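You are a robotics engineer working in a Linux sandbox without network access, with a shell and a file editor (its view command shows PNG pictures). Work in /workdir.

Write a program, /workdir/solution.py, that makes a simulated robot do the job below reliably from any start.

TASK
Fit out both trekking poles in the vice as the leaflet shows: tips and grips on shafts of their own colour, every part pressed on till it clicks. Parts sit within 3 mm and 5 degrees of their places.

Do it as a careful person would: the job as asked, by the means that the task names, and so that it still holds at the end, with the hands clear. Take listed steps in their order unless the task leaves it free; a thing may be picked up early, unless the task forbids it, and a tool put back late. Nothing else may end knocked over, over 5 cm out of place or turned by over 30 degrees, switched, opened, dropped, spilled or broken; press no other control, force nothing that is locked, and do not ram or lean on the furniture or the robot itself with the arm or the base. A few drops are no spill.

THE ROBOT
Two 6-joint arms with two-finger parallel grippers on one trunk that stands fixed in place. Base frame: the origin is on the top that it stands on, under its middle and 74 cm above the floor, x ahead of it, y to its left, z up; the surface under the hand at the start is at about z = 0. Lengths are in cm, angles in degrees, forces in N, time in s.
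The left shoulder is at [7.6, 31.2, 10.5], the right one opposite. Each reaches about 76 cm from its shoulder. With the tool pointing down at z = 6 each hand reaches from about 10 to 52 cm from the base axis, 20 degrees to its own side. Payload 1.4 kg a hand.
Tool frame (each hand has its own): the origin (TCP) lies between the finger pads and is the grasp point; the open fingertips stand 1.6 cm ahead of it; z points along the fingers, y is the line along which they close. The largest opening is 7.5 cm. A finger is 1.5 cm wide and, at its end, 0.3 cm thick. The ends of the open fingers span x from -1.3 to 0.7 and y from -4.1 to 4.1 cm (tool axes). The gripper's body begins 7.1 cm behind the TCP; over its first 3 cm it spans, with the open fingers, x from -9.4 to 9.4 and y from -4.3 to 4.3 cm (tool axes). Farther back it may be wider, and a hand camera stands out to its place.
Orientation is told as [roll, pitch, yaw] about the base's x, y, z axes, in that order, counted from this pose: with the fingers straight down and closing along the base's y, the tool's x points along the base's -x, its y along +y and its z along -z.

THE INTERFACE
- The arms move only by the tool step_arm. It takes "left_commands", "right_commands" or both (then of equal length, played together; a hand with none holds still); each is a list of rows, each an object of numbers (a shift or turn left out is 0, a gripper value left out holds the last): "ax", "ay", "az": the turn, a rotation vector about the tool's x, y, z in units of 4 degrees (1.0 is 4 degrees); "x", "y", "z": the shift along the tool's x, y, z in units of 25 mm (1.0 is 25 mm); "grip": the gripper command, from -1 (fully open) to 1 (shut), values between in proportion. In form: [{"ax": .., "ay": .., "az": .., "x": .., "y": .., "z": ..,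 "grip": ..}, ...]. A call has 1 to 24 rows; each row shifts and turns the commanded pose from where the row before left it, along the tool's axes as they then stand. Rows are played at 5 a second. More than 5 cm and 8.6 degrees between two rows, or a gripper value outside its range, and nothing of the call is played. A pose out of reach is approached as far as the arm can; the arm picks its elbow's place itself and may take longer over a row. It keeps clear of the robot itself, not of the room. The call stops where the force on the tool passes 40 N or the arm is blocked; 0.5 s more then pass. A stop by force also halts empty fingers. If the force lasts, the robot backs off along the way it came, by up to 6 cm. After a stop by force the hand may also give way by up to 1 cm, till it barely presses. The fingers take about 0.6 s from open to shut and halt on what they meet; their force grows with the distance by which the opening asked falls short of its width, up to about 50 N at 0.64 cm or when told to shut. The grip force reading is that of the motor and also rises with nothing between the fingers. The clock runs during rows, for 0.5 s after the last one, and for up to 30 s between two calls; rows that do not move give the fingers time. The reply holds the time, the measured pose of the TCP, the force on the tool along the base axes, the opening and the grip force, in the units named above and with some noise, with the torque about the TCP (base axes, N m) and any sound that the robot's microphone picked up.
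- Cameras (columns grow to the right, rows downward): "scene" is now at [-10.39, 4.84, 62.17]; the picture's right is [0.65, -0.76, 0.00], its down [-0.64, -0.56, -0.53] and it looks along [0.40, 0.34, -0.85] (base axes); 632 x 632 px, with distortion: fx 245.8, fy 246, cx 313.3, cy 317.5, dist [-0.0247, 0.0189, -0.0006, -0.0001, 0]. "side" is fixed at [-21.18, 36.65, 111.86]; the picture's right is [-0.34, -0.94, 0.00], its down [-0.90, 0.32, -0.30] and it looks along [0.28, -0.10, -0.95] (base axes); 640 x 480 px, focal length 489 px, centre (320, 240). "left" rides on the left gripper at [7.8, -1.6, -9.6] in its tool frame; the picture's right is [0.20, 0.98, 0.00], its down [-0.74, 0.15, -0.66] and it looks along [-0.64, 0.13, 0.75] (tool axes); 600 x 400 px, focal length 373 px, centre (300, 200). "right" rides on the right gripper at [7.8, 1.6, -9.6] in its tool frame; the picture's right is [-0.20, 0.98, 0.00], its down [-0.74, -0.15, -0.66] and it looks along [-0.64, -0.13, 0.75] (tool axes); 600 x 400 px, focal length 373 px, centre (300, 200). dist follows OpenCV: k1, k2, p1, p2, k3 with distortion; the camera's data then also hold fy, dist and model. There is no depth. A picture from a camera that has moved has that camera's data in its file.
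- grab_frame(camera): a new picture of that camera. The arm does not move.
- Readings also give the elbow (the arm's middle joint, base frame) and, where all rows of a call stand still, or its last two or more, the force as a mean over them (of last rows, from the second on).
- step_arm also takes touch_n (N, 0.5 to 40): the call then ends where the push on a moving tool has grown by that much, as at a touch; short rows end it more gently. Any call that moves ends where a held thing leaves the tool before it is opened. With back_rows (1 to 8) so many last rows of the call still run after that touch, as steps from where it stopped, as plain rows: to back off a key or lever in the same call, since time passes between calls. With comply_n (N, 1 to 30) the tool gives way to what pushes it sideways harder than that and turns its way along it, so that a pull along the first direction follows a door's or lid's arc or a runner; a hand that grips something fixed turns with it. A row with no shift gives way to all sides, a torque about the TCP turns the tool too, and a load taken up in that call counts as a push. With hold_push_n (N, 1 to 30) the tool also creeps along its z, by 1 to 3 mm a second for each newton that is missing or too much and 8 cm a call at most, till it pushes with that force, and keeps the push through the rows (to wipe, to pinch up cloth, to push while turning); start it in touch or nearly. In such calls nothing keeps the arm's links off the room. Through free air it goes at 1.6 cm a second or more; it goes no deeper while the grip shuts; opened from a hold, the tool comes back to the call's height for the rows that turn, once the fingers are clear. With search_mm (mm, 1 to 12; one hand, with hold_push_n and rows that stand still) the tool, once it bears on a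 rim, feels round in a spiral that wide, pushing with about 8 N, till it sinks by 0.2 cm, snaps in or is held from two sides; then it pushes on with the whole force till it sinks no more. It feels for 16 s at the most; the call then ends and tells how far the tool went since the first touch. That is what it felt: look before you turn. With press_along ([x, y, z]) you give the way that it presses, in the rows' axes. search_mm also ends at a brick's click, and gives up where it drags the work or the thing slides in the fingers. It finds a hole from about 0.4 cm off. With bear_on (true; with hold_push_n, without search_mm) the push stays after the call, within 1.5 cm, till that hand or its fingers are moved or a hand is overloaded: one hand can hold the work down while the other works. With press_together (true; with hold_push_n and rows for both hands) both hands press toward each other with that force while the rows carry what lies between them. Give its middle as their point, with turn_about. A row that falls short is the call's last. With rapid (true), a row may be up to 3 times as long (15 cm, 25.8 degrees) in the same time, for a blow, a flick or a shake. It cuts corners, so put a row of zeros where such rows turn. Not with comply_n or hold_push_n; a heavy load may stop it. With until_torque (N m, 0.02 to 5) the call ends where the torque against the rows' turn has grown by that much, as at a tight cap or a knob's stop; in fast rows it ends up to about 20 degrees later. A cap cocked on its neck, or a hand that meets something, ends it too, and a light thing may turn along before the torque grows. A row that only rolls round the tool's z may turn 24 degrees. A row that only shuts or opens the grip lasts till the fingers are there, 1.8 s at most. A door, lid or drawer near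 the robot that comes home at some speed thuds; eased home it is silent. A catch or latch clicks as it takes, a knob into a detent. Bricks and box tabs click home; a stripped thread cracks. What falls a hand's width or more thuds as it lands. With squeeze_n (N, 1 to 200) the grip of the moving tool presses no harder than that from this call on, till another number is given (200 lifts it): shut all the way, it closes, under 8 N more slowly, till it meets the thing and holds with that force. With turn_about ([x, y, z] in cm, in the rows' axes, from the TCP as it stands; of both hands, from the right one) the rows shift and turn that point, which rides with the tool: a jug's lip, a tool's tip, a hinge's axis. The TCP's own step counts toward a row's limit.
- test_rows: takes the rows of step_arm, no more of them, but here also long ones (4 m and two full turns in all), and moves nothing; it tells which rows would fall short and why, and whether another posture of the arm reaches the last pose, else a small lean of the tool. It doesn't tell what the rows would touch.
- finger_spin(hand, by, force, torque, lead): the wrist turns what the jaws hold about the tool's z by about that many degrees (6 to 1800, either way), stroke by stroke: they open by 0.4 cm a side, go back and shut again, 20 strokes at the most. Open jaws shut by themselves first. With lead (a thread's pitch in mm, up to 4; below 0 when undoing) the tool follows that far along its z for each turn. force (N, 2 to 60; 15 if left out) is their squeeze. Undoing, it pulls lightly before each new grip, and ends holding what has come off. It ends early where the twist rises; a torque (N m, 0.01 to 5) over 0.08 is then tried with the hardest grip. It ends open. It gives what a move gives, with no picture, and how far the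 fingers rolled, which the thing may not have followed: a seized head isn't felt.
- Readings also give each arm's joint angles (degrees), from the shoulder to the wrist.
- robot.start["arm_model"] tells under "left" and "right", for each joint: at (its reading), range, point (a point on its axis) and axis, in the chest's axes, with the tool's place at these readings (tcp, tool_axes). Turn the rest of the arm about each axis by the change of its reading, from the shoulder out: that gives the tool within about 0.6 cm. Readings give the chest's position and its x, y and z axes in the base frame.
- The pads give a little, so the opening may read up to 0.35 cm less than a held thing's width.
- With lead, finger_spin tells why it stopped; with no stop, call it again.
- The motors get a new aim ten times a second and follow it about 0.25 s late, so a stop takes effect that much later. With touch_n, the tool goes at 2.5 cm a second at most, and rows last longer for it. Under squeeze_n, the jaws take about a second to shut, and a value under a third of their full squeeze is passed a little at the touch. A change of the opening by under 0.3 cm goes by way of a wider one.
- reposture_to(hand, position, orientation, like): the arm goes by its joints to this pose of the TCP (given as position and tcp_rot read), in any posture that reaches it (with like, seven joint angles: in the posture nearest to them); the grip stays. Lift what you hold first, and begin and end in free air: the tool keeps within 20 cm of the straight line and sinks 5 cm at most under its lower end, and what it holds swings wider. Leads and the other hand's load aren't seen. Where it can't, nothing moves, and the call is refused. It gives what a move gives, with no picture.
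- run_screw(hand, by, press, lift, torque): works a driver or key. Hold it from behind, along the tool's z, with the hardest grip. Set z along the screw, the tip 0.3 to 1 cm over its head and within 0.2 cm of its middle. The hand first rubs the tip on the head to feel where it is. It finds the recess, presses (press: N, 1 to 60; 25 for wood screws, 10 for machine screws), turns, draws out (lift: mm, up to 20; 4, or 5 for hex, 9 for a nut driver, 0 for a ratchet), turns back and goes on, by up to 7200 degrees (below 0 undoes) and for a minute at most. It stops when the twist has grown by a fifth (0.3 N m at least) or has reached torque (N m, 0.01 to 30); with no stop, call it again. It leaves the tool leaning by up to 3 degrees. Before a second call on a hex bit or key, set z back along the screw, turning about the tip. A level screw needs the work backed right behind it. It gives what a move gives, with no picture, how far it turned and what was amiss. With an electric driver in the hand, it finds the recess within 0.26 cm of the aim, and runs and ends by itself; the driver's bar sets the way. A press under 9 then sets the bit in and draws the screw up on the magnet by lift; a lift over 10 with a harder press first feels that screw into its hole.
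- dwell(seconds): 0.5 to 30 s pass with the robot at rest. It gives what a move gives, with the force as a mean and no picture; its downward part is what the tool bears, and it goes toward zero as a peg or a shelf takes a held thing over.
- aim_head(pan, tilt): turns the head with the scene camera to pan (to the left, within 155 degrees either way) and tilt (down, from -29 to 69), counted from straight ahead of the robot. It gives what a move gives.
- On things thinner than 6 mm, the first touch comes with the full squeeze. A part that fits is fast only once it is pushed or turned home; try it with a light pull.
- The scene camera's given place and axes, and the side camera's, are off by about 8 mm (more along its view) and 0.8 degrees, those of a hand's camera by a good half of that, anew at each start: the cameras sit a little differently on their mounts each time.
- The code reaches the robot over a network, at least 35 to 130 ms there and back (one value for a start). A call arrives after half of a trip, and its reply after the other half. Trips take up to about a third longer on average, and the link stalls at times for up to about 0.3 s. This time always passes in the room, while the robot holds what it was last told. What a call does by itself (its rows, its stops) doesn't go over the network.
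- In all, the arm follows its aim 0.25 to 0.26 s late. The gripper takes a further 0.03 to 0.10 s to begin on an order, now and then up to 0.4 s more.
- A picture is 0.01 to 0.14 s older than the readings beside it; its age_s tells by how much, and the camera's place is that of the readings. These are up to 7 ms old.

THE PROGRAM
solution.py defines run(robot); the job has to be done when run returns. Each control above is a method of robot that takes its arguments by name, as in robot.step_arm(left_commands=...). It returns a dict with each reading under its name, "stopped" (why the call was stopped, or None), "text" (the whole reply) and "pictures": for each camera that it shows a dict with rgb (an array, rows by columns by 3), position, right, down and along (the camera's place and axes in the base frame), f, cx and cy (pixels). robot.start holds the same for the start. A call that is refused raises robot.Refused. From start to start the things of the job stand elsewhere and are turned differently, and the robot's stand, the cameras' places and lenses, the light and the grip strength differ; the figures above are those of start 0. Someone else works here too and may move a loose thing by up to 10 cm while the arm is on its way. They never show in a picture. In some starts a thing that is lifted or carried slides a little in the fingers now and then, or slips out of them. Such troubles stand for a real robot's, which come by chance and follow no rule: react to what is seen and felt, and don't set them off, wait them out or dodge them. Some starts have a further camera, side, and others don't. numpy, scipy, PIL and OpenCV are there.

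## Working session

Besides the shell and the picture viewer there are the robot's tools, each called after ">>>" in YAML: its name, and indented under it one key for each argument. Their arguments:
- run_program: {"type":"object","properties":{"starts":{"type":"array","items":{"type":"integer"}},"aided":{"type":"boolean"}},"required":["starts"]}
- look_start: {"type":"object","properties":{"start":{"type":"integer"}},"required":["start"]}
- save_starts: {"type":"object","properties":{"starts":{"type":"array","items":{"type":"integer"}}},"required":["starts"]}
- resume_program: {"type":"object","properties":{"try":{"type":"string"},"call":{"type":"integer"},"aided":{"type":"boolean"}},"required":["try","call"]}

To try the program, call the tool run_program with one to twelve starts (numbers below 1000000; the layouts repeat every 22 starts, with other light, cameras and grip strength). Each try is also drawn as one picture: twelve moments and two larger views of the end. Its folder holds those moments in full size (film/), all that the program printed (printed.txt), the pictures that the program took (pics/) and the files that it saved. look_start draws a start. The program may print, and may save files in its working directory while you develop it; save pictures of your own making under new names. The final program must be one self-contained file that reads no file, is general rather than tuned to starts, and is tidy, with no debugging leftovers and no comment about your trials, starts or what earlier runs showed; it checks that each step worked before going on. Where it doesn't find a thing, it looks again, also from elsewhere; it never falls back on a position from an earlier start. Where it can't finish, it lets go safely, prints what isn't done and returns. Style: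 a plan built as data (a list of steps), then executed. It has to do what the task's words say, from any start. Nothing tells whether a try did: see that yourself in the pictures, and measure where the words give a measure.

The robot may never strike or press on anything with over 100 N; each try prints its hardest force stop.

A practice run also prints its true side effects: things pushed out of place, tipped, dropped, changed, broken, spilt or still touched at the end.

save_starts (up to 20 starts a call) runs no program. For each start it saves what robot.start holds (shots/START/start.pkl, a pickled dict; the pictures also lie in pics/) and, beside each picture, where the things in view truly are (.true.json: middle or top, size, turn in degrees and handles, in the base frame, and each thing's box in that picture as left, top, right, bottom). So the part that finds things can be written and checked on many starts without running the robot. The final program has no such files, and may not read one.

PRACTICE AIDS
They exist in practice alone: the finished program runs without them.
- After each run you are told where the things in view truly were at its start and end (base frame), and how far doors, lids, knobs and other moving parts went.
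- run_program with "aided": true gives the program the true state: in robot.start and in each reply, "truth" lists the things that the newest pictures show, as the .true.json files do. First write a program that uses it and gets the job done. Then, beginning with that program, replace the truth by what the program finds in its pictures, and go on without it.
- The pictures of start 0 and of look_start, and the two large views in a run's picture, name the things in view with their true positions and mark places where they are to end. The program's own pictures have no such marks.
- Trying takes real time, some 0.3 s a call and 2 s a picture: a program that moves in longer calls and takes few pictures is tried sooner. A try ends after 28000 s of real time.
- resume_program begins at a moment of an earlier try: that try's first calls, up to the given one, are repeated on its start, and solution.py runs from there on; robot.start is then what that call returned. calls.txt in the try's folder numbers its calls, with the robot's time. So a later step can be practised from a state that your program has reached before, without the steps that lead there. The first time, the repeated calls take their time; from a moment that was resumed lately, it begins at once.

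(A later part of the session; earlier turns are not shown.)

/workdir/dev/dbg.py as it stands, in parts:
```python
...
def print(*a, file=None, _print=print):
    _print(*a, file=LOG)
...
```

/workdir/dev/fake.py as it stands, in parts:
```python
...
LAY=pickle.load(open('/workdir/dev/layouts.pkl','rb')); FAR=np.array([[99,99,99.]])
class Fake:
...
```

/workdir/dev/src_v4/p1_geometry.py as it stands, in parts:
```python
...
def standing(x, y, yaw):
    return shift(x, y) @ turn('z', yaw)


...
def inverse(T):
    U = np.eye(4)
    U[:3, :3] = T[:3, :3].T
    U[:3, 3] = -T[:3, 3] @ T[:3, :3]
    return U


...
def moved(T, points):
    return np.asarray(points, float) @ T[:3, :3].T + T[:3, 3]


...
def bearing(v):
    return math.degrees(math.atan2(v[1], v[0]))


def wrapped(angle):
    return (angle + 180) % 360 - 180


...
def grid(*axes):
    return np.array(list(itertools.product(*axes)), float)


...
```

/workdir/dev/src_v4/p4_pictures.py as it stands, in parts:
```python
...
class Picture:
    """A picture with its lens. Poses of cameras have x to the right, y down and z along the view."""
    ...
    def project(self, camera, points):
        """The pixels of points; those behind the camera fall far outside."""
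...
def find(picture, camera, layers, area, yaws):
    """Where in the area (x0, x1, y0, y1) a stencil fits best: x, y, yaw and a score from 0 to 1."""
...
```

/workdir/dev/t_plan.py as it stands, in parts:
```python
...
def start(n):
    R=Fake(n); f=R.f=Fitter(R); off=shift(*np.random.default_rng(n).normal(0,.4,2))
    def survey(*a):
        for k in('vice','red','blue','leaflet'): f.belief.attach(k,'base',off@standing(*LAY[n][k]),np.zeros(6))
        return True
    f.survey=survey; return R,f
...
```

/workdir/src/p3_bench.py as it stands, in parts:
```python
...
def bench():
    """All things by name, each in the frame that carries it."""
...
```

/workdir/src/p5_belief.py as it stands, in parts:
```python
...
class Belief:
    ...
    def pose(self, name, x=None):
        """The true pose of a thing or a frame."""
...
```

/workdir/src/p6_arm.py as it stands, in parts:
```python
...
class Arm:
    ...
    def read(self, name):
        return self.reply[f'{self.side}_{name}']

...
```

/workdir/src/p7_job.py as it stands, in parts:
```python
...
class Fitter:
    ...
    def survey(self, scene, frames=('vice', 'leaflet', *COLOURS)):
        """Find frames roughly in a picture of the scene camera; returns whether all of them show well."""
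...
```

```bash
cd /workdir; cat dev/fake.py dev/rp.py dev/build.sh dev/sum.sh dev/ed.py; cat dev/dbg.py
```

```text
# kinematic stand-in for the robot: no pictures, the belief is told the layout
exec(open('/workdir/dev/ld.py').read())
from scipy.spatial.transform import Rotation
LAY=pickle.load(open('/workdir/dev/layouts.pkl','rb')); FAR=np.array([[99,99,99.]])
class Fake:
    class Refused(Exception): pass
    def __init__(s,n):
        s.start=pickle.load(open(f'/workdir/shots/{n}/start.pkl','rb')); s.r=dict(s.start); s.tests=0; s.refused=0; s.worst=9; s.calls=0; s.tops=[]
    def poses(s,kw):
        h='left' if 'left_commands' in kw else 'right'; T=reading_of(s.r,h); out=[]; w=s.r[h+'_gripper_width']
        for row in kw[h+'_commands']:
            T=T@nudge(shift(),np.array([row.get(k,0) for k in('x','y','z','ax','ay','az')])*spread(2.5,2.5,2.5,4,4,4)); out.append(T)
            if 'grip' in row: w=3.75*(1-row['grip']) or {'tip':1.6,'basket':5,'foot':2.5,'grip':3.1,'cap':3.5}[s.kind]
        return h,out,w
    def step_arm(s,**kw):
        h,P,w=s.poses(kw); T=P[-1]; a=Rotation.from_matrix((T@DOWN)[:3,:3]).as_euler('xyz',degrees=True); s.calls+=1; arm=s.f.belief.arms[h]
        for U in P[::2]: s.worst=min(s.worst,arm.room(arm.linkage.joints(U),FAR)[1])
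        s.r=dict(s.r,stopped=None,heard='snap' if 'touch_n' in kw else None,**{h+'_position':T[:3,3],h+'_tcp_rot':a,h+'_gripper_width':w}); return s.r
    def test_rows(s,**kw):
        h,P,w=s.poses(kw); arm=s.f.belief.arms[h]; s.tests+=1
        bad=any(arm.linkage.leeway(arm.linkage.joints(T))<0 or arm.room(arm.linkage.joints(T),FAR)[1]<0.8 for T in P[-4:]); s.refused+=bad
        return {'text':'short' if bad else 'ok'}
# offline replay of logged snapshots
exec(open('/workdir/dev/ld.py').read())
@functools.cache
def shots(run): return pickle.load(open(glob.glob(f'/workdir/runs/{run}')[0]+'/shots.pkl','rb'))
def restore(snap):
    B=Belief(); B.x=snap['x'].copy(); B.P=snap['P'].astype(float); B.rests=dict(snap['rests'])
    for n,(f,at) in snap['things'].items():
        if n in B.things: B.things[n].frame,B.things[n].at=f,at
    for s,(q,o) in snap['arms'].items():
        a=Arm.__new__(Arm); a.side,a.belief,a.linkage=s,B,Linkage(s); a.body=Body(a.linkage.sign); a.q,a.opening,a.resting=q.copy(),o,q.copy()
        a.mount=B.rests[f'{s} camera'][1]; a.load=None; B.arms[s]=a
    return B
def picture_of(s):
    name=s['camera'].split()[0]
    return Picture({'pictures':{name:dict(s['shot'],rgb=cv2.imdecode(s['jpg'],1))}},name)
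def load(run,i):
    s=shots(run)[i]; return restore(s['before']),picture_of(s),s
def canvas(s,k=2):
    im=cv2.resize(cv2.imdecode(s['jpg'],1),None,fx=k,fy=k,interpolation=cv2.INTER_CUBIC); return np.uint8(255*(im/255.)**.75)
def dots(im,uv,c,k=2,r=1.3):
    for u,v in uv:
        if abs(u)<2000 and abs(v)<2000: cv2.circle(im,(int(u*16*k-8),int(v*16*k-8)),int(r*16),c,-1,cv2.LINE_AA,4)
def sheet(ims,cols,path='/workdir/dev/m0.png'):
    ims=list(ims)
    while len(ims)%cols: ims.append(ims[0]*0)
    cv2.imwrite(path,np.vstack([np.hstack(ims[i:i+cols]) for i in range(0,len(ims),cols)])[...,::-1])
def true_of(s,name,near=None):
    kind=name.split()[1]; c=[t for t in s['truth'] or () if {'grip':'pole grip'}.get(kind,kind) in t['name']]
    return min(c,key=lambda t:np.linalg.norm(np.array(t['centre'])-near)) if c else None
def crop(im,c,r,k):
    c=(np.array(c)*k).astype(int); R=r*k; im=cv2.copyMakeBorder(im,4*R,4*R,4*R,4*R,0); c=c.clip(-3*R,np.array(im.shape[1::-1])-5*R)+4*R
    return np.ascontiguousarray(im[c[1]-R:c[1]+R,c[0]-R:c[0]+R][::-1,::-1])
def loose_shots(runs,kinds):
    """pictures in which a loose part was fitted from the base frame: (run, i, name, fitted pose)"""
    for run in runs:
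        S=shots(run)
        for i,s in enumerate(S[:-1]):
            b=S[i+1]['before']; name=[n for n,(f,_) in b['things'].items() if f=='part']
            if name and name[0].split()[1] in kinds and b['rests']['part'][0]=='base' and any(m[0]=='part' for m in s['marks']):
                yield run,i,name[0],s['frames']['part']
#!/bin/bash
# dev build: $1 = python dict of drop chances by kind, $2 = salt
cd /workdir; { cat src/p*.py; echo; echo "CHANCE = ${1:-dict()}; SALT = ${2:-0}"; cat dev/dbg.py; } > solution.py; python3 -m pyflakes solution.py 2>/dev/null | head; python3 -c "import ast;ast.parse(open('/workdir/solution.py').read())"
#!/bin/bash
# short story of a run from each trouble on: everything but the single calls and fits
python3 - "$@" <<'P'
import sys,re
on=False;last=None;w=int(sys.argv[2]) if len(sys.argv)>2 else 130;pic=''
for l in open(sys.argv[1]+'/log.txt'):
    m=re.match(r'    pic(\d+)',l)
    if m: pic=m.group(1)
    if re.match(r'  #|route|    pic\d+ |press|measure|  refused|TROUBLE|take|recover|mount|confirm|seek|lose|examine|spot.*True|set_down',l): continue
    l=re.sub(r' +',' ',l.replace('array','').replace('BELIEF','B').replace('TRUE','T')).strip()
    l=re.sub(r'\[ ','[',l); l=re.sub(r'foot -?\d+\.\d+ ','',l); l=re.sub(r', \[[-\d\., ]*\]\)$',')',l)
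    if re.match(r'(red|blue) \w+:|INJ',l): on=True
    if l.startswith('HOME'): 
        on=False; continue
    if (on or not re.match(r'B |choose',l)) and l!=last: print(pic,l[:w])
    last=l
P
def sub(p,a,b):
    p='/workdir/'+p if '/' in p else __import__('glob').glob(f'/workdir/src/{p}_*.py')[0]
    s=open(p).read(); assert s.count(a)==1,(p,s.count(a),a); open(p,'w').write(s.replace(a,b))


# ================= dev harness
import pickle, time, traceback
np.set_printoptions(precision=2, suppress=True, linewidth=200)
LOG = open('log.txt', 'w'); SHOTS = []; TRUTH = {}; SEEN = {}
def log(*a):
    print(*a, file=LOG); LOG.flush()
def watch(truth, n):
    TRUTH['all'] = truth
    for t in truth:
        if 'board' in t['name'] or 'leaflet' in t['name']:
            old = SEEN.get(t['name']); new = np.r_[t['centre'][:2], t['yaw']]
            if old is not None and np.abs((new - old) * [1, 1, .2]).max() > 0.35: log('MOVED', t['name'], old, new, 'call', n)
            if old is None or np.abs((new - old) * [1, 1, .2]).max() > 0.35: SEEN[t['name']] = new
class Spy:
    def __init__(s, robot):
        s._r = robot; s.start = robot.start; s.Refused = robot.Refused; s.n = 0
        if s.start.get('truth'): watch(s.start['truth'], 0)
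    def __getattr__(s, name):
        def call(**kw):
            injected = False
            if name == 'step_arm' and DROP.get('now'):
                DROP['now'] = False; key = [k for k in kw if 'commands' in k][0]; rows = [dict(r) for r in kw[key]]
                k = int(RNG.integers(0, max(1, len(rows) - 2))); rows = rows[:k + 2]; rows[k]['grip'] = float(np.clip(1 - (DROP['width'] + 1.5) / 3.75, -1, 1))
                kw = {key: rows + [{}]}; log('INJECTED DROP at row', k); injected = True
            r = getattr(s._r, name)(**kw); s.n += 1
            if injected: r['stopped'] = 'the held thing left the tool (injected)'
            if r.get('truth'): watch(r['truth'], s.n)
            if name == 'step_arm':
                h = 'left' if 'left_commands' in kw else 'right'; rows = kw[h + '_commands']
                opt = {k: v for k, v in kw.items() if 'commands' not in k}
                extra = {k: v for k, v in r.items() if not k.startswith(('left_', 'right_', 'chest', 'head', 'left j', 'right j')) and k not in ('text', 'truth', 'pictures', 'clock') and v}
                log(f"  #{s.n} t={r['clock']:.0f} {h[0].upper()} {len(rows)} rows", opt or '', 'grip %.2f' % rows[0]['grip'] if 'grip' in rows[0] else '', np.array(r[h + '_position']), 'F', np.array(r[h + '_force']), 'w', r[h + '_gripper_width'], r[h + '_finger_force'], extra or '')
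            elif name == 'test_rows':
                if 'short' in r['text']: log('  refused:', r['text'][-110:])
            elif name != 'grab_frame': log(f'  #{s.n}', name, kw, r.get('stopped'), r.get('heard'))
            return r
        return call
def wrap_method(cls, name, after=None):
    old = getattr(cls, name)
    def new(self, *a, **k):
        if after is None: log(name, *[x for x in a if isinstance(x, (str, int, float))])
        try: out = old(self, *a, **k)
        except Trouble as t:
            log('TROUBLE in', name, t); raise
        if after: after(self, out, *a, **k)
        return out
    setattr(cls, name, new)
def frames_of(B): return {n: B.pose(n) for n in (*SIDES, *B.rests)}
def snapshot(B):
    return dict(x=B.x.copy(), P=B.P.astype(np.float32), rests=dict(B.rests), things={n: (t.frame, t.at) for n, t in B.things.items()},
                arms={s: (a.q.copy(), a.opening) for s, a in B.arms.items()})
_fit = Belief.fit
def fit(self, picture, frame, *a, **k):
    if not SHOTS or SHOTS[-1]['id'] is not picture.given:
        SHOTS.append(dict(id=picture.given, jpg=picture.jpg, shot=picture.meta, camera=picture.camera, marks=[], truth=TRUTH.get('all'), before=snapshot(self)))
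    f0 = frames_of(self); m = _fit(self, picture, frame, *a, **k); f1 = frames_of(self); side = picture.camera.split()[0]
    if frame in SIDES: d = self.x[self.SLOTS[picture.camera]]
    elif frame == 'part' and self.rests['part'][0] in SIDES: d = between(inverse(f0[side]) @ f0['part'], inverse(f1[side]) @ f1['part'])
    elif side in SIDES: d = between(f0[side], f0[frame] @ inverse(f1[frame]) @ f1[side])
    else: d = between(f0[frame], f1[frame])
    e = self.edges(picture, frame)
    good = np.zeros(0, bool)
    if len(e['uv']):
        off, q = picture.locate(e, 2); good = (q > .3) & (abs(off) < 1.8)
    SHOTS[-1]['marks'].append((frame, e['uv'], good)); SHOTS[-1]['frames'] = f1
    log(f'    pic{len(SHOTS) - 1} {frame:5s}', np.r_[d[:3], np.degrees(d[3:])], f"{'ok' if m else 'FAILED'} {good.mean() if len(good) else 0:.2f} n={len(good)}", {str(k): round(float(v), 1) for k, v in (m or {}).items() if v < .45} or '')
    return m
Belief.fit = fit
_pinit = Picture.__init__
def pinit(self, reply, name):
    _pinit(self, reply, name); shot = reply['pictures'][name]
    self.jpg = cv2.imencode('.png', shot['rgb'])[1]; self.meta = {k: v for k, v in shot.items() if k != 'rgb'}
Picture.__init__ = pinit
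def true_near(name, p):
    c = [t for t in TRUTH.get('all') or () if name in t['name']]
    return min(c, key=lambda t: np.linalg.norm(np.array(t['centre']) - p)) if c else None
_shading = Picture.shading
def shading(self, *a):
    v = _shading(self, *a); SHOTS[-1].setdefault('shading', []).append(v); log(f'    pic{len(SHOTS) - 1} shading {v:.2f}'); return v
Picture.shading = shading
def report(f, part):
    T = f.belief.pose(part); p = moved(T, f.belief.things[part].shape.middle); kind = part.split()[1]
    t = true_near({'grip': 'pole grip'}.get(kind, kind), p)
    log('    BELIEF', part, p, 'foot %.2f' % T[2, 3], 'tilt %.1f' % math.degrees(math.acos(min(1, T[2, 2]))), 'TRUE', t and (t['centre'], t['tilt'], t['foot_top_z']))
def dump():
    pickle.dump(SHOTS, open('shots.pkl', 'wb'))
wrap_method(Fitter, 'choose', lambda s, out, part, *a: out and log('choose', part, out[0].side, 'lean %.0f hold %.1f' % (-tilt_of(out[1] @ DOWN, 0), out[1][2, 3]), 'twist %.0f' % wrapped(out[2] - out[0].facing(s.belief.pose(part)[:3, 3]))))
for n in ('take', 'mount', 'press', 'set_down', 'seek', 'confirm', 'lose', 'recover', 'holds_fast', 'shove', 'overview', 'measure'): wrap_method(Fitter, n)
for n in ('take', 'let_go'): wrap_method(Fitter, n, lambda s, out, part: report(s, part))
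for n in ('confirm', 'seek_on_stub'): wrap_method(Fitter, n, lambda s, out, part, *a: out and report(s, part))
wrap_method(Fitter, 'fit_out', lambda s, out, part: log('HOME', part))
DROP = {}; RNG = np.random.default_rng(0)
_choose = Fitter.choose; SHOVED = set()
def choose(self, part):
    if self.belief.things[part].frame == 'part' and not self.on_stub(part) and part not in SHOVED and self.belief.things[part].shape.top < (7 if self.belief.pose(part)[2, 2] > .9 else 99):
        SHOVED.add(part)
        if RNG.random() < CHANCE.get('shove', 0): log('INJECTED no hand'); return None
    return _choose(self, part)
Fitter.choose = choose
_locate = Fitter.locate
def locate(self, part):
    _locate(self, part); frame = self.belief.things[part].frame
    if frame in COLOURS and part not in SHOVED and RNG.random() < CHANCE.get('board', 0):
        SHOVED.add(part); a = RNG.uniform(0, 7); d = RNG.uniform(3, 10); T = shift(d * math.cos(a), d * math.sin(a)) @ self.belief.rests[frame][1] @ turn('z', RNG.uniform(-20, 20))
        pts = moved(inverse(self.belief.pose('vice')) @ T, self.belief.things[f'{frame} board'].shape.cloud)
        if np.abs(pts[:, 1]).min() > 20: log('INJECTED board shift', frame, T[:2, 3] - self.belief.rests[frame][1][:2, 3]); self.belief.rests[frame] = 'base', T
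Fitter.locate = locate
_play = Arm.play
def play(self, rows, **options):
    part = next((p for p in PARTS if self.belief.things[p].frame == 'part'), None)
    if self.load and part in DROP and 'grip' not in rows[0] and (options.get('touch_n') == 15 or not CHANCE.get('steer')):
        DROP[part] -= 1
        if DROP[part] < 0: del DROP[part]; DROP.update(now=True, width=self.opening)
    return _play(self, rows, **options)
Arm.play = play
wrap_method(Fitter, 'spot', lambda s, out, frame, *a: log('spot', frame, out, s.belief.pose(frame)[:2, 3]))
wrap_method(Evidence, 'patches', lambda s, out: log('patches', [spot for _, spot in out]))
wrap_method(Search, 'next_spot', lambda s, out: log('next', *out))
wrap_method(Arm, 'route', lambda s, out, *a: log('route', np.array([s.linkage.links(q)[-1][2, 3] for q in out or ()])))
_evidence = Evidence.__init__
def evidence(self, belief, picture, shape):
    SHOTS.append(dict(id=picture.given, jpg=picture.jpg, shot=picture.meta, camera=picture.camera, marks=[], truth=TRUTH.get('all'), before=snapshot(belief),
                      lost=[n for n, t in belief.things.items() if t.shape is shape][0]))
    log(f'    pic{len(SHOTS) - 1} evidence'); _evidence(self, belief, picture, shape)
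Evidence.__init__ = evidence
def print(*a, file=None, _print=print):
    _print(*a, file=LOG)
_run = run
def run(robot):
    t0 = time.time(); global RNG
    RNG = np.random.default_rng(int(robot.start['pictures']['scene']['rgb'].astype(int).sum()) + SALT)
    for p in PARTS:
        if RNG.random() < CHANCE.get(p.split()[1], 0): DROP[p] = int(RNG.choice(CHANCE.get('when', [0, 1, 1, 2, 2, 2, 3, 3, 4])))
    log('DROPS', DROP)
    try: _run(Spy(robot))
    except Exception: log(traceback.format_exc()); __import__('sys').stdout.write('CRASH\n')
    finally: log('real time', time.time() - t0); dump()
```

```bash
cd /workdir; head -70 runs/019_start20/log.txt | cut -c1-200; cat dev/t_plan.py; cat dev/ld.py; cat dev/t_leaf.py
```

```text
DROPS {}
spot vice True [ 15.5 -27. ]
spot leaflet True [ 39. -27.]
spot red True [23.   4.5]
spot blue True [  3.  -55.5]
  #1 t=3 L 5 rows   [39.7  29.78 17.92] F [ 0.1  0.5 -1.8] w 7.47 0.1 
  #2 t=6 L 9 rows   [24.99 29.87 21.84] F [ 1.4 -0.3  1.3] w 7.47 0.0 
  #3 t=7 R 5 rows   [ 29.28 -37.67  18.01] F [1.6 0.4 0.1] w 7.49 0.0 
  #4 t=9 R 6 rows   [ 24.12 -35.84  21.9 ] F [0.5 0.8 1.3] w 7.49 0.1 
route [21.84 22.  ]
  #5 t=10 L 4 rows   [25.04 29.97 22.08] F [-0.6 -0.3 -1. ] w 7.47 0.2 
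route [21.9 22. ]
  #6 t=12 R 5 rows   [ 24.61 -33.29  22.04] F [ 0.6 -1.5  1.2] w 7.49 0.0 
take red tip
route [22.04 19.   14.43  7.43]
route [22.04 12.2 ]
choose red tip right lean 5 hold 2.9 twist 63
measure vice 20
route [22.04 20.43]
route [22.04 20.43]
  #10 t=21 R 12 rows   [ 15.45 -22.15  20.4 ] F [-0.8 -0.1 -0.9] w 7.49 0.1 
    pic0 vice  [0. 0. 0. 0. 0. 0.] FAILED 0.00 n=55 
spot vice True [ 16.  -22.5]
    pic0 vice  [0. 0. 0. 0. 0. 0.] FAILED 0.27 n=11 
overview
route [20.41 22.  ]
  #12 t=27 R 22 rows   [ 16.97 -45.38  22.1 ] F [ 0.3  2.9 -2.7] w 7.49 0.0 
route [22.08 22.  ]
  #13 t=29 L 8 rows   [23.19 38.01 22.03] F [ 0.  -0.7  0. ] w 7.47 0.1 
spot vice True [ 15.  -27.5]
TROUBLE in measure there is no place to look from
TROUBLE in take there is no place to look from
TROUBLE in take there is no place to look from
red tip: there is no place to look from
recover red tip
  #15 t=33 R 11 rows   [ 16.87 -45.51  24.75] F [ 0.7  0.1 -0.7] w 7.49 0.0 
take red tip
route [24.75 16.   14.34  7.34]
route [24.75 12.08]
choose red tip right lean -5 hold 3.0 twist 42
measure vice 20
route [24.75 20.43]
route [24.75 20.43]
  #19 t=45 R 22 rows   [ 15.12 -22.72  20.45] F [ 0.6  0.2 -0.3] w 7.49 0.0 
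    pic1 vice  [-0.  0.  0.  0. -0. -0.] FAILED 0.02 n=60 
spot vice True [ 16. -23.]
    pic1 vice  [0. 0. 0. 0. 0. 0.] FAILED 0.29 n=14 
overview
route [20.46 22.  ]
  #21 t=51 R 22 rows   [ 16.92 -45.4   22.02] F [0.9 0.1 0.9] w 7.49 0.0 
route [22.03 22.  ]
  #22 t=53 L 8 rows   [24.98 30.02 22.11] F [-1.3 -1.2 -1.3] w 7.47 0.1 
spot vice True [ 15.5 -27.5]
TROUBLE in measure there is no place to look from
TROUBLE in take there is no place to look from
TROUBLE in take there is no place to look from
red tip: there is no place to look from
recover red tip
  #24 t=57 R 11 rows   [ 16.84 -45.51  24.67] F [-0.4  0.3 -0.4] w 7.49 0.1 
take red tip
route [24.67 16.   14.34  7.34]
route [24.67 12.09]
choose red tip right lean -5 hold 3.0 twist 42
measure vice 20
route [24.67 20.43]
route [24.67 20.43]
  #28 t=70 R 22 rows   [ 15.34 -22.13  20.4 ] F [ 0.6 -1.2 -0.8] w 7.49 0.1 
    pic2 vice  [ 0. -0.  0.  0.  0.  0.] FAILED 0.00 n=51 
spot vice True [ 16.  -22.5]
    pic2 vice  [0. 0. 0. 0. 0. 0.] FAILED 0.25 n=12 
exec(open('/workdir/dev/fake.py').read())
Belief.fit=lambda s,p,fr,*a:{n:1 for n,t in s.things.items() if t.frame==fr}; Arm.photo=lambda s:None
def who(s,q):
    B=s.belief; F=B.links(s.side,q); hand=s.body.finger_solids(F['tool'],s.opening)+[(b,F['tool']) for b in s.body.hand]+[(b,F[n]) for n,b in s.body.links.items()]+([(s.load,F['tool']@B.rests['part'][1])] if s.load else [])
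    return min((round(float(b.gap(moved(inverse(T)@B.pose(nm),t.shape.cloud)).min()),1),'ffffffrmscUFL'[i],nm) for i,(b,T) in enumerate(hand) for nm,t in B.things.items() if t.frame!='part'),round(float(s.room(q,FAR)[1]),1)
_route=Arm.route
def route(s,a,b):
    o=_route(s,a,b)
    if o is None: print('[no way]',end=' ')
    else: s.robot.tops.append(max(s.linkage.links(q)[-1][2,3] for q in o))
    return o
Arm.route=route
_choose=Fitter.choose
def choose(s,part,arms):
    o=_choose(s,part,arms); s.robot.kind=part.split()[1]; s.last=o; return o
Fitter.choose=choose
_take=Fitter.take
def take(s,part):
    _take(s,part); arm,aim,hand,yaw=s.last; c,k=part.split()
    print(f'{c[0]}{k[0]}{arm.side[0].upper()}{"*"*aim} {-tilt_of(hand@DOWN,0):.0f}/{wrapped(yaw-arm.facing(s.belief.pose(part)[:3,3])):.0f}',end=' ')
Fitter.take=take
_mount=Fitter.mount
def mount(s,part,way):
    print('>%.0f%s'%(way[0]-s.arm.facing(s.stub(part)),'s' if way[2] else ''),end=' '); _mount(s,part,way)
Fitter.mount=mount
def start(n):
    R=Fake(n); f=R.f=Fitter(R); off=shift(*np.random.default_rng(n).normal(0,.4,2))
    def survey(*a):
        for k in('vice','red','blue','leaflet'): f.belief.attach(k,'base',off@standing(*LAY[n][k]),np.zeros(6))
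        return True
    f.survey=survey; return R,f
if __name__=='__main__':
  for n in eval(sys.argv[1]):
    R,f=start(n); t0=time.time(); print(n,end=': '); 
    try:
        for name,step,*a in PLAN: step(f,*a)
    except (Trouble,SystemExit) as t: print('TROUBLE',t,end=' ')
    print(f'| {R.tests}/{R.refused} own {R.worst:.1f} top {max(R.tops):.0f} {time.time()-t0:.0f}s',flush=True)
import glob,pickle,sys,time,os
for f in sorted(glob.glob('/workdir/src/p*.py')): exec(compile(open(f).read(),f,'exec'))
np.set_printoptions(precision=2,suppress=True,linewidth=200)
def reading_of(r,h):
    a=r[h+'_tcp_rot']; return shift(*r[h+'_position'])@turn('z',a[2])@turn('y',a[1])@turn('x',a[0])@DOWN
exec(open('/workdir/dev/rp.py').read())
ims=[]
for i in eval(sys.argv[1]):
    B,pic,s=load('018_start25',i); im=canvas(s,1); cam=B.pose(pic.camera)
    for c,P in (((0,255,0),(39.8,-29,-17)),((255,0,255),(41.5,-8.1,-22))):
        sh=B.things['leaflet stand'].shape
        pts=np.concatenate([np.linspace(a,b,30) for a,b,_,_ in sh.ridges])
        dots(im,pic.project(cam,moved(standing(*P),pts)),c,1,1.5)
    im=cv2.resize(np.ascontiguousarray(im[::-1,::-1]),(390,260)); cv2.putText(im,f'{i} {pic.camera}',(4,16),0,.5,(255,255,0),2); ims.append(im)
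sheet(ims,4)
```

```bash
cd /workdir; cat src/p4_pictures.py
```

```text
# ---------------------------------------------------------------- pictures

TONE = np.array([[0.3, 0.3, 0.3], [0.71, 0.0, -0.71], [0.41, -0.82, 0.41]], np.float32)
# How bright a round part (first row) and what lies behind it may be: the hand shades neither, the one or the other.
LIGHTS = np.array([[1.0, 0.4, 1.15], [1.0, 0.8, 0.5]])


def tone(rgb):
    """Log brightness and two log colour ratios; differences of these do not depend on the light."""
    return np.log(np.asarray(rgb, np.float32) + 14) @ TONE.T


def sample(image, uv):
    where = (uv - 0.5).astype(np.float32).reshape(len(uv), -1, 2)
    return cv2.remap(image, where, None, cv2.INTER_LINEAR, borderMode=cv2.BORDER_REPLICATE).reshape(*uv.shape[:-1], -1)


def likeness(step, wants):
    """1 where a step of tone is one of those wanted, 0 where there is none or another."""
    best, whole = 0, (step * step).sum(-1)
    for want in np.moveaxis(np.float32(wants), -2, 0):
        size = np.maximum((want * want).sum(-1), 0.03)
        gain = (step * want).sum(-1) / size
        across = np.maximum(whole - gain * gain * size, 0) / (size * np.maximum(gain, 0.6) ** 2 + 0.02)
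        best = np.maximum(best, np.clip(gain / 0.6, 0, 1) * np.clip(1 - 1.6 * across, 0, 1))
    return best


def keep(table, rows):
    return {key: column[rows] for key, column in table.items()}


def cast(solids, eye, rays):
    """What rays meet among solids [(shape, pose)] and the table: distance, index, paint and shaded colour.

    They pass through what is right at the eye, which is the camera's own housing.
    """
    depth = np.where(rays[:, 2] < -1e-3, -eye[2] / np.minimum(rays[:, 2], -1e-3), 1e4)
    who, paint, rise = np.full(len(rays), -1), np.zeros(len(rays), int), np.ones(len(rays))
    for index, (shape, T) in enumerate(solids):
        to = moved(T, shape.middle) - eye
        near = np.flatnonzero(to @ to - (rays @ to) ** 2 < shape.bound ** 2)
        if len(near):
            t, paints, normals = shape.hit(moved(inverse(T), eye), rays[near] @ T[:3, :3])
            first = (t < depth[near]) & (t > 3)
            near = near[first]
            depth[near], who[near], paint[near], rise[near] = t[first], index, paints[first], normals[first] @ T[2, :3]
    return depth, who, paint, RGB[paint] * (0.75 + 0.25 * rise[:, None])


class Picture:
    """A picture with its lens. Poses of cameras have x to the right, y down and z along the view."""

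    def __init__(self, reply, name):
        shot, self.camera = reply['pictures'][name], f'{name} camera'
        self.rgb = cv2.GaussianBlur(shot['rgb'].astype(np.float32), (0, 0), 0.6)
        self.tones, self.blurred = tone(self.rgb), {}
        self.size = np.array(self.rgb.shape[1::-1])
        self.focal, self.centre = np.array([shot['f'], shot.get('fy', shot['f'])]), np.array([shot['cx'], shot['cy']])
        self.distortion = shot.get('dist', np.zeros(5))
        self.given = shift(*shot['position'])
        u, _, vt = np.linalg.svd(np.c_[shot['right'], shot['down'], shot['along']])
        self.given[:3, :3] = u @ vt

    def project(self, camera, points):
        """The pixels of points; those behind the camera fall far outside."""
        X = moved(inverse(camera), points)
        x, y = np.moveaxis(X[..., :2] / np.maximum(X[..., 2:], 1e-3), -1, 0)
        k1, k2, p1, p2, k3 = self.distortion
        r2 = np.minimum(x * x + y * y, 4)
        gain = 1 + r2 * (k1 + r2 * (k2 + r2 * k3))
        x, y = x * gain + 2 * p1 * x * y + p2 * (r2 + 2 * x * x), y * gain + p1 * (r2 + 2 * y * y) + 2 * p2 * x * y
        return np.stack([x, y], -1) * self.focal + self.centre

    def shows(self, uv, border=3):
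        return ((uv > border) & (uv < self.size - border)).all(-1)

    def rays(self, camera, uv):
        return unit(np.c_[(uv - self.centre) / self.focal, np.ones(len(uv))]) @ camera[:3, :3].T

    def flow(self, camera, points):
        """How the pixels of points move as these shift and turn about the camera."""
        X = moved(inverse(camera), points)
        J = np.zeros((len(points), 2, 3))
        J[:, 0, 0] = J[:, 1, 1] = 1
        J[:, :, 2] = -X[:, :2] / X[:, 2:]
        J = J * (self.focal / X[:, 2:])[..., None] @ camera[:3, :3].T
        return np.concatenate([J, np.cross((points - camera[:3, 3])[:, None], J)], -1)

    def outline(self, camera, solids, wanted, spacing=4.0):
        """The edges of the wanted solids that should show, each with its step of tone in the three lights."""
        eye, found = camera[:3, 3], [(np.zeros(0, int), np.zeros((0, 3)), np.zeros((0, 3)))]
        for index in wanted:
            shape, T = solids[index]
            gap = spacing * max(np.linalg.norm(moved(T, shape.middle) - eye), 8) / self.focal[0]
            points, along = shape.edges(moved(inverse(T), eye), gap)
            found.append((np.full(len(points), index), moved(T, points), along @ T[:3, :3].T))
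        e = dict(zip(('who', 'point', 'along'), map(np.concatenate, zip(*found))))
        e['uv'] = self.project(camera, e['point'])
        e = keep(e, self.shows(e['uv']))
        e['normal'] = unit(self.project(camera, e['point'] + 0.01 * e['along']) - e['uv'])[:, ::-1] * [1, -1]
        distance = np.linalg.norm(e['point'] - eye, axis=1)
        seen = (cast(solids, eye, unit(e['point'] - eye))[0] > distance - 0.25) & (distance > 8)
        own, tones, paints = np.zeros(len(seen), bool), [], []
        for side in (-1.3, 1.3):
            depth, who, paint, colour = cast(solids, eye, self.rays(camera, e['uv'] + side * e['normal']))
            mine = who == e['who']
            own |= mine
            seen &= (depth > distance - np.where(mine, 1.2, 0.3)) | (who < 0)
            seen &= mine | (paint != PAINT['robot'])
            tones.append(tone(colour[:, None] * np.where(mine[:, None], *LIGHTS[:, None])[..., None]))
            paints.append(paint)
        e['want'] = tones[1] - tones[0]
        flat = np.array([isinstance(solids[index][0], Block) for index in e['who']], bool)
        e['want'][flat] = e['want'][flat, :1]
        return keep(e, seen & own & (paints[0] != paints[1]) & (np.linalg.norm(e['want'][:, 0], axis=1) > 0.16))

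    def shading(self, camera, solids, index):
        """How well light and dark within the outline of a solid go with its form, from -1 to 1."""
        (shape, T), eye = solids[index], camera[:3, 3]
        uv = self.project(camera, moved(T, shape.cloud))
        uv = grid(*(np.linspace(low, high, 32) for low, high in zip(uv.min(0), uv.max(0))))
        rays = self.rays(camera, uv)
        inside = np.uint8((cast(solids, eye, rays)[1] == index) & self.shows(uv)).reshape(32, 32)
        inside = np.flatnonzero(cv2.erode(inside, np.ones((5, 5), np.uint8), borderValue=0))
        if len(inside) < 40:
            return 0
        _, paint, normal = shape.hit(moved(inverse(T), eye), rays[inside] @ T[:3, :3])
        wanted = tone(RGB[paint])[:, 0] + (normal @ T[:3, :3].T * (0.25 * UP - 0.2 * rays[inside])).sum(1)
        seen = sample(self.tones, uv[inside, None])[:, 0, 0]
        return unit(wanted - wanted.mean()) @ unit(seen - seen.mean())

    def agreement(self, edges, uv, blur):
        """How well the edges would match, were they at uv (candidates by edges by 2)."""
        if blur not in self.blurred:
            self.blurred[blur] = cv2.GaussianBlur(self.tones, (0, 0), blur)
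        image, off = self.blurred[blur], edges['normal'] * (1.3 * blur + 0.7)
        return likeness(sample(image, uv + off) - sample(image, uv - off), 0.8 * edges['want']).mean(1)

    def locate(self, edges, reach):
        """The offset of each edge along its normal, and how well it matches there."""
        s = np.arange(-2 * reach - 8, 2 * reach + 9) / 2
        at = edges['uv'][:, None] + s[:, None] * edges['normal'][:, None]
        aside = 0.8 * edges['normal'][:, None, ::-1] * [1, -1]
        rgb = (sample(self.rgb, at + aside) + sample(self.rgb, at - aside)) / 2
        tones, step, s = tone(rgb), rgb[:, 8:] - rgb[:, :-8], s[4:-4]
        slope = ((rgb[:, 5:-3] - rgb[:, 3:-5]) * unit(step)).sum(-1)
        crisp = np.clip(slope / (0.22 * np.linalg.norm(step, axis=-1) + 1), 0, 1)
        match = crisp * likeness(tones[:, 8:] - tones[:, :-8], edges['want'][:, None]) * (np.abs(s) <= reach + 0.5)
        match[:, 1:-1] *= (slope[:, 1:-1] >= slope[:, :-2]) & (slope[:, 1:-1] > slope[:, 2:])
        rows, best = np.arange(len(match)), (match * np.exp(-0.5 * (s / reach) ** 2)).argmax(1).clip(1, len(s) - 2)
        a, b, c = (slope[rows, best + k] for k in (-1, 0, 1))
        return s[best] + np.clip((a - c) / np.minimum(a - 2 * b + c, -1e-6), -1, 1) / 4, match[rows, best]


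# ---------------------------------------------------------------- finding things from afar, by their colours

SHADES = {'table': (0, 0, 0), 'board': (-0.62, 0.18, 0.05), 'vice': (-0.5, -0.35, 0.04), 'red': (-0.66, 0.6, 0.44),
          'blue': (-0.58, -0.92, 0.04), 'paper': (0.2, -0.19, 0.03), 'dark': (-1.15, -0.27, 0.05)}
CELL = 0.5


def shade_maps(tones, table):
    """For each shade a map of where it shows. The shades count from the table's tone, the mode of `table`."""
    wood = table[(table[:, 1] > 0.12) & (table[:, 2] < 0)]
    mode = np.median(wood if len(wood) > 20 else table, 0)
    for _ in range(4):
        near = table[np.linalg.norm((table - mode) * [0.5, 1, 1], axis=1) < 0.09]
        mode = near.mean(0) if len(near) else mode
    off = np.stack([(((tones - mode - np.float32(s)) * np.float32([0.45, 1, 1])) ** 2).sum(-1) for s in SHADES.values()])
    nearest = off.argmin(0)
    return {name: np.float32((nearest == i) & (off[i] < (0.45 if name in COLOURS else 0.17) ** 2))
            for i, name in enumerate(SHADES)}


def stencil(frame, kinds):
    """How a frame with these kinds of parts looks from afar: [(shade, height, points on that level, weight)]."""
    if frame == 'vice':
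        along = np.arange(-16, 17, 2)
        return [('vice', 3, grid((-1.8, 1.8), along), 1.5), ('table', 0, grid((7,), along), 0.5),
                ('red', 3.6, grid((0,), (13.5, 4.5)), 0.5), ('blue', 3.6, grid((0,), (-13.5, -4.5)), 0.5)]
    if frame == 'leaflet':
        across = np.arange(-20, 21, 2.5)
        return ([('paper', z, grid((-9.6 + 0.55 * z,), across), 0.4) for z in (1, 4, 8, 13, 19, 25)]
                + [('table', z, grid((-9.6 + 0.55 * z,), (-22.5, 22.5)), 0.2) for z in (1, 4, 8)]
                + [('table', 0, grid((-11,), across), 1.0)])
    rim = np.r_[grid((-8.7, 8.7), np.arange(-5.7, 6, 1.9)), grid(np.arange(-7, 8, 2), (-5.7, 5.7))]
    marks = {'tip': [(frame, 2.5)], 'basket': [('dark', 2)], 'foot': [], 'cap': [('dark', 2)],
             'grip': [(frame, z) for z in (3, 6, 9, 12)]}
    return ([('board', 1, rim, 2.0), ('board', 1, grid((-4.5, 1.5), (-4, 0, 4)), 0.5), ('table', 0.5, rim * (1.22, 1.32), 1.5)]
            + [(shade, z, peg_place(frame, kind)[None, :2, 3], 0.25) for kind in kinds for shade, z in marks[kind]])


def find(picture, camera, layers, area, yaws):
    """Where in the area (x0, x1, y0, y1) a stencil fits best: x, y, yaw and a score from 0 to 1."""
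    pad = math.ceil(max(np.hypot(*points.T).max() for _, _, points, _ in layers) / CELL) + 1
    xs, ys = (np.arange(round(a / CELL) - pad, round(b / CELL) + pad) * CELL for a, b in (area[:2], area[2:]))
    plane = np.stack(np.meshgrid(xs, ys, [0.0], indexing='ij'), -1)[:, :, 0]
    top = picture.project(camera, grid(np.arange(0, 36, 1.5), np.arange(-70, 70, 1.5), (0,)))
    top = top[picture.shows(top)]
    if len(top) < 20:
        return 0, 0, 0, 0
    shades = shade_maps(picture.tones, sample(picture.tones, top[:, None])[:, 0])
    levels = []
    for shade, z, _, _ in layers:
        uv = np.float32(picture.project(camera, plane + z * UP).clip(-9, 999) - 0.5)
        levels.append(cv2.GaussianBlur(cv2.remap(shades[shade], uv, None, cv2.INTER_LINEAR, borderValue=0.3), (0, 0), 0.9))
    n, m, best = len(xs) - 2 * pad, len(ys) - 2 * pad, (-np.inf,)
    for yaw in yaws:
        score = 0
        for level, (_, _, points, weight) in zip(levels, layers):
            cells = np.rint(points @ turn('z', yaw)[:2, :2].T / CELL).astype(int) + pad
            score = score + weight * np.log(0.2 + 0.8 * sum(level[i:i + n, j:j + m] for i, j in cells) / len(cells))
        i, j = np.unravel_index(score.argmax(), score.shape)
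        best = max(best, (score[i, j], xs[i + pad], ys[j + pad], yaw))
    return (*best[1:], math.exp(best[0] / sum(layer[3] for layer in layers)))
```

```bash
cd /workdir; export OMP_NUM_THREADS=1; cat > dev/t_lf2.py <<'E'
exec(open('/workdir/dev/fake.py').read())
for n in range(40):
    R=Fake(n); f=Fitter(R); pic=Picture(R.start,'scene'); ok=f.survey(pic); B=f.belief
    L=LAY[n%22] if n not in LAY else LAY[n]
    out=[]
    for k in ('vice','leaflet'):
        T=B.pose(k); out.append(np.r_[T[:2,3]-L[k][:2], wrapped(bearing(T[:3,0])-L[k][2])])
    rel=moved(inverse(standing(*L['vice'])),np.r_[L['leaflet'][:2],0])
    print(n,ok,np.array(L['vice']),'leaf rel',rel[:2],'%.0f'%(L['leaflet'][2]-L['vice'][2]),'err',*out)
E
python3 dev/t_lf2.py
```

```text
0 True [16. 23.  0.] leaf rel [21.2 11.2] 4 err [ 0.   0.  -1.5] [ 1.3 -5.2  0. ]
1 True [ 16. -17.   0.] leaf rel [27.9  9.8] 7 err [-2.5  1.  -1.5] [-1.9  0.7  1. ]
2 True [16. 23.  0.] leaf rel [26.8  8.8] -7 err [ 0.5 -1.5 -1.5] [ 0.7 -3.3 -1. ]
3 True [ 16. -17.   0.] leaf rel [ 23.8 -12. ] -17 err [-0.5  1.5  0. ] [1.2 4.5 5. ]
4 True [16. 23.  0.] leaf rel [23.8  0. ] -1 err [ 0.   0.5 -1.5] [0.2 1.  1. ]
5 True [ 16. -17.   0.] leaf rel [ 25.6 -12.6] 16 err [ 0.  -1.   1.5] [ 0.4  0.1 -4. ]
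6 True [ 16. -17.   0.] leaf rel [26.5 -1.5] 5 err [-1.5  0.5  1.5] [ 0.  0. -1.]
7 True [ 16. -17.   0.] leaf rel [ 24.1 -12.3] -9 err [-0.5  0.5  1.5] [0.4 5.3 1. ]
8 True [16. 23.  0.] leaf rel [29.8  1.8] -10 err [-1.   0.  -1.5] [-0.8 -0.3  2. ]
9 True [16. 23.  0.] leaf rel [22.4  6.1] -9 err [-1.  -2.  -1.5] [-0.9 -2.6  1. ]
10 True [16. 23.  0.] leaf rel [21.2 10.8] 7 err [ 0.5  0.5 -1.5] [ 1.8 -6.8  1. ]
11 True [16. 23.  0.] leaf rel [27.6 -9.8] 1 err [-0.5 -1.5 -1.5] [-0.1 -1.7 -1. ]
12 True [16. 23.  0.] leaf rel [24.8 -1.5] -15 err [-0.5  0.  -1.5] [-0.3  0.   3. ]
13 True [16. 23.  0.] leaf rel [27.6 12.7] -15 err [-1.   0.  -1.5] [-1.6 -3.2 -1. ]
14 True [ 16. -27.   0.] leaf rel [ 26.3 -10.6] -16 err [1.5 0.5 1.5] [4.2 7.6 0. ]
15 True [ 16. -17.   0.] leaf rel [ 23. -11.] 9 err [ 1.  -1.  -1.5] [ 2.  -1.5 -1. ]
16 True [ 16. -17.   0.] leaf rel [24.1  8.9] 3 err [-0.5  1.  -1.5] [ 0.4  0.1 -3. ]
17 True [ 16. -17.   0.] leaf rel [23.5 -4.1] 7 err [-1.   0.5  0. ] [-0.5  0.6  1. ]
18 True [ 16. -17.   0.] leaf rel [25.8  9.4] -9 err [ 0.5 -0.5 -1.5] [ 1.2 -0.9  1. ]
19 True [16. 23.  0.] leaf rel [28.5  8.9] -17 err [ 0.   0.  -1.5] [ 1.  -0.4  1. ]
20 True [ 16. -27.   0.] leaf rel [23.9 -6.2] 8 err [-0.5  0.   1.5] [-0.9  6.2 -4. ]
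21 True [ 16. -17.   0.] leaf rel [22.7 -7.4] 9 err [1.  1.5 1.5] [ 1.8  1.9 -1. ]
22 True [16. 23.  0.] leaf rel [21.2 11.2] 4 err [ 0.5 -0.5 -1.5] [ 2.3 -7.7  4. ]
23 True [ 16. -17.   0.] leaf rel [27.9  9.8] 7 err [-1.   1.  -1.5] [ 0.1  0.7 -3. ]
24 True [16. 23.  0.] leaf rel [26.8  8.8] -7 err [-0.5  0.  -1.5] [-0.3 -3.3 -1. ]
25 True [ 16. -17.   0.] leaf rel [ 23.8 -12. ] -17 err [-1.5  0.5  1.5] [-0.3  2.   1. ]
26 True [16. 23.  0.] leaf rel [23.8  0. ] -1 err [-0.5  0.5 -1.5] [0.2 1.  1. ]
27 True [ 16. -17.   0.] leaf rel [ 25.6 -12.6] 16 err [1.  0.  1.5] [ 1.4  1.6 -4. ]
28 True [ 16. -17.   0.] leaf rel [28. -3.] 5 err [ 0.  -1.   1.5] [ 0.  0. -1.]
29 True [ 16. -17.   0.] leaf rel [ 24.1 -12.3] -9 err [0.  1.  1.5] [1.9 6.3 1. ]
30 True [16. 23.  0.] leaf rel [29.8  1.8] -10 err [-2. -1.  0.] [-1.8 -0.8  2. ]
31 True [16. 23.  0.] leaf rel [22.4  6.1] -9 err [ 1.5  0.  -1.5] [ 2.1 -1.1  1. ]
32 True [16. 23.  0.] leaf rel [21.2 10.8] 7 err [ 0.  -0.5 -1.5] [ 1.3 -7.8  1. ]
33 True [16. 23.  0.] leaf rel [27.6 -9.8] 1 err [ 0.  -1.  -1.5] [ 0.4 -1.2 -1. ]
34 True [16. 23.  0.] leaf rel [24.8 -1.5] -15 err [-0.5 -0.5 -1.5] [-0.3  0.   3. ]
35 True [16. 23.  0.] leaf rel [27.6 12.7] -15 err [ 0.5 -0.5 -1.5] [-0.1 -6.2 -1. ]
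36 True [ 16. -27.   0.] leaf rel [ 26.3 -10.6] -16 err [-0.5  1.   1.5] [ 3.2  9.6 -4. ]
37 True [ 16. -17.   0.] leaf rel [ 23. -11.] 9 err [-1.  -1.  -1.5] [-0.5 -1.5 -1. ]
38 True [ 16. -17.   0.] leaf rel [24.1  8.9] 3 err [ 0.5 -0.5 -1.5] [ 1.4 -0.9  1. ]
39 True [ 16. -17.   0.] leaf rel [23.5 -4.1] 7 err [-1.  -0.5  1.5] [-1.  -0.9  1. ]
```

View /workdir/shots/20/pics/000_scene.png

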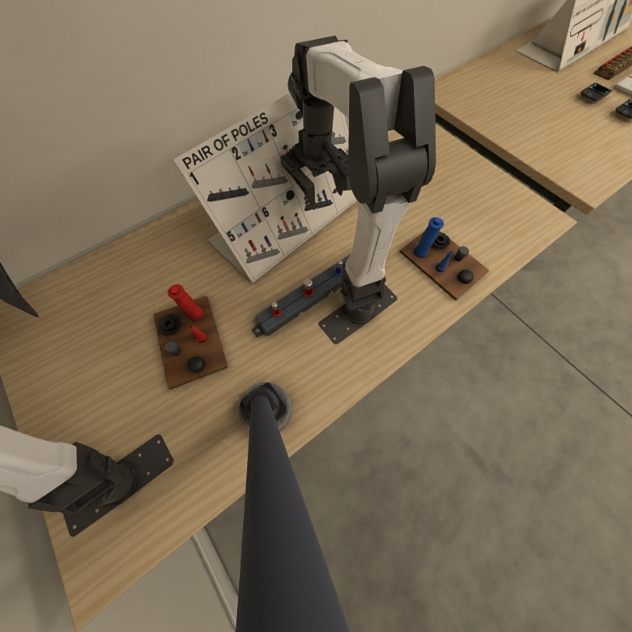

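```bash
cd /workdir; export OMP_NUM_THREADS=1; cp -r src dev/src_v5; cat > dev/t_lf3.py <<'E'
exec(open('/workdir/dev/fake.py').read())
def sten(w_in,w_out,zs):
    across = np.arange(-20, 21, 2.5)
    face=lambda z,ys:grid((-9.6+0.55*z,),ys)
    return ([('paper', z, face(z,across), 0.4) for z in (1, 4, 8, 13, 19, 25)]
            + [(shade, z, face(z,(-y,y)), w) for z in zs for shade,y,w in (('paper',20.2,w_in),('table',22.2,w_out))]
            + [('table', 0, grid((-11,), across), 1.0)])
variants=[(0.001,.2,(1,4,8)),(.3,.3,(1,4,8)),(.5,.5,(1,4,8)),(.4,.4,(1,3,5,8)),(.8,.8,(1,3,5))]
E=[]
for n in range(40):
    R=Fake(n); pic=Picture(R.start,'scene'); L=LAY[n]; y=L['vice'][1]; row=[]
    for v in variants:
        *p,s=find(pic,pic.given,sten(*v),(28,56,y-25,y+25),np.arange(-60,61,4))
        e=moved(inverse(standing(*L['leaflet'])),np.r_[p[:2],0])[:2]; row.append([*e,p[2]-L['leaflet'][2],s])
    E.append(row)
E=np.array(E)
for i,v in enumerate(variants): print(v,'max',np.abs(E[:,i,:3]).max(0),'rms',np.sqrt((E[:,i,:3]**2).mean(0)),'minscore',E[:,i,3].min(), np.flatnonzero(np.abs(E[:,i,1])>2.5))
E
python3 dev/t_lf3.py
```

```text
(0.001, 0.2, (1, 4, 8)) max [ 2.17 10.11  4.  ] rms [0.99 3.87 2.04] minscore 0.7330049355504688 [ 0  2  3  7  9 10 13 14 20 22 24 29 32 35 36]
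(0.3, 0.3, (1, 4, 8)) max [11.6  15.54 75.  ] rms [ 3.39  5.37 23.35] minscore 0.6970902797752906 [ 7 10 13 20 24 29 32 35]
(0.5, 0.5, (1, 4, 8)) max [ 7.96 15.54 75.  ] rms [ 3.01  4.07 21.71] minscore 0.6811894224703803 [ 2 13 24 29 32]
(0.4, 0.4, (1, 3, 5, 8)) max [11.47 15.54 75.  ] rms [ 3.4   4.38 22.76] minscore 0.6831977532424769 [ 7 13 24 29 35]
(0.8, 0.8, (1, 3, 5)) max [11.73  5.22 67.  ] rms [ 4.25  1.83 22.7 ] minscore 0.7132026212082456 [ 2  7 13 20 35]
```

```bash
cd /workdir; export OMP_NUM_THREADS=1; cat > dev/t_lf4.py <<'E'
exec(open('/workdir/dev/fake.py').read())
ims=[]
for n in (0,7,13,14,24,32):
    R=Fake(n); pic=Picture(R.start,'scene'); L=LAY[n]; im=np.ascontiguousarray(R.start['pictures']['scene']['rgb']).copy()
    sh=bench()['leaflet stand'].shape
    pts=np.concatenate([np.linspace(a,b,30) for a,b,_,_ in sh.ridges])
    for u,v in pic.project(pic.given,moved(standing(*L['leaflet']),pts)): cv2.circle(im,(int(u),int(v)),1,(0,255,0),-1)
    ims.append(im[20:380,100:560])
cv2.imwrite('/workdir/dev/m0.png',np.vstack([np.hstack(ims[:3]),np.hstack(ims[3:])])[...,::-1])
E
python3 dev/t_lf4.py
```

```text
(no output)
```

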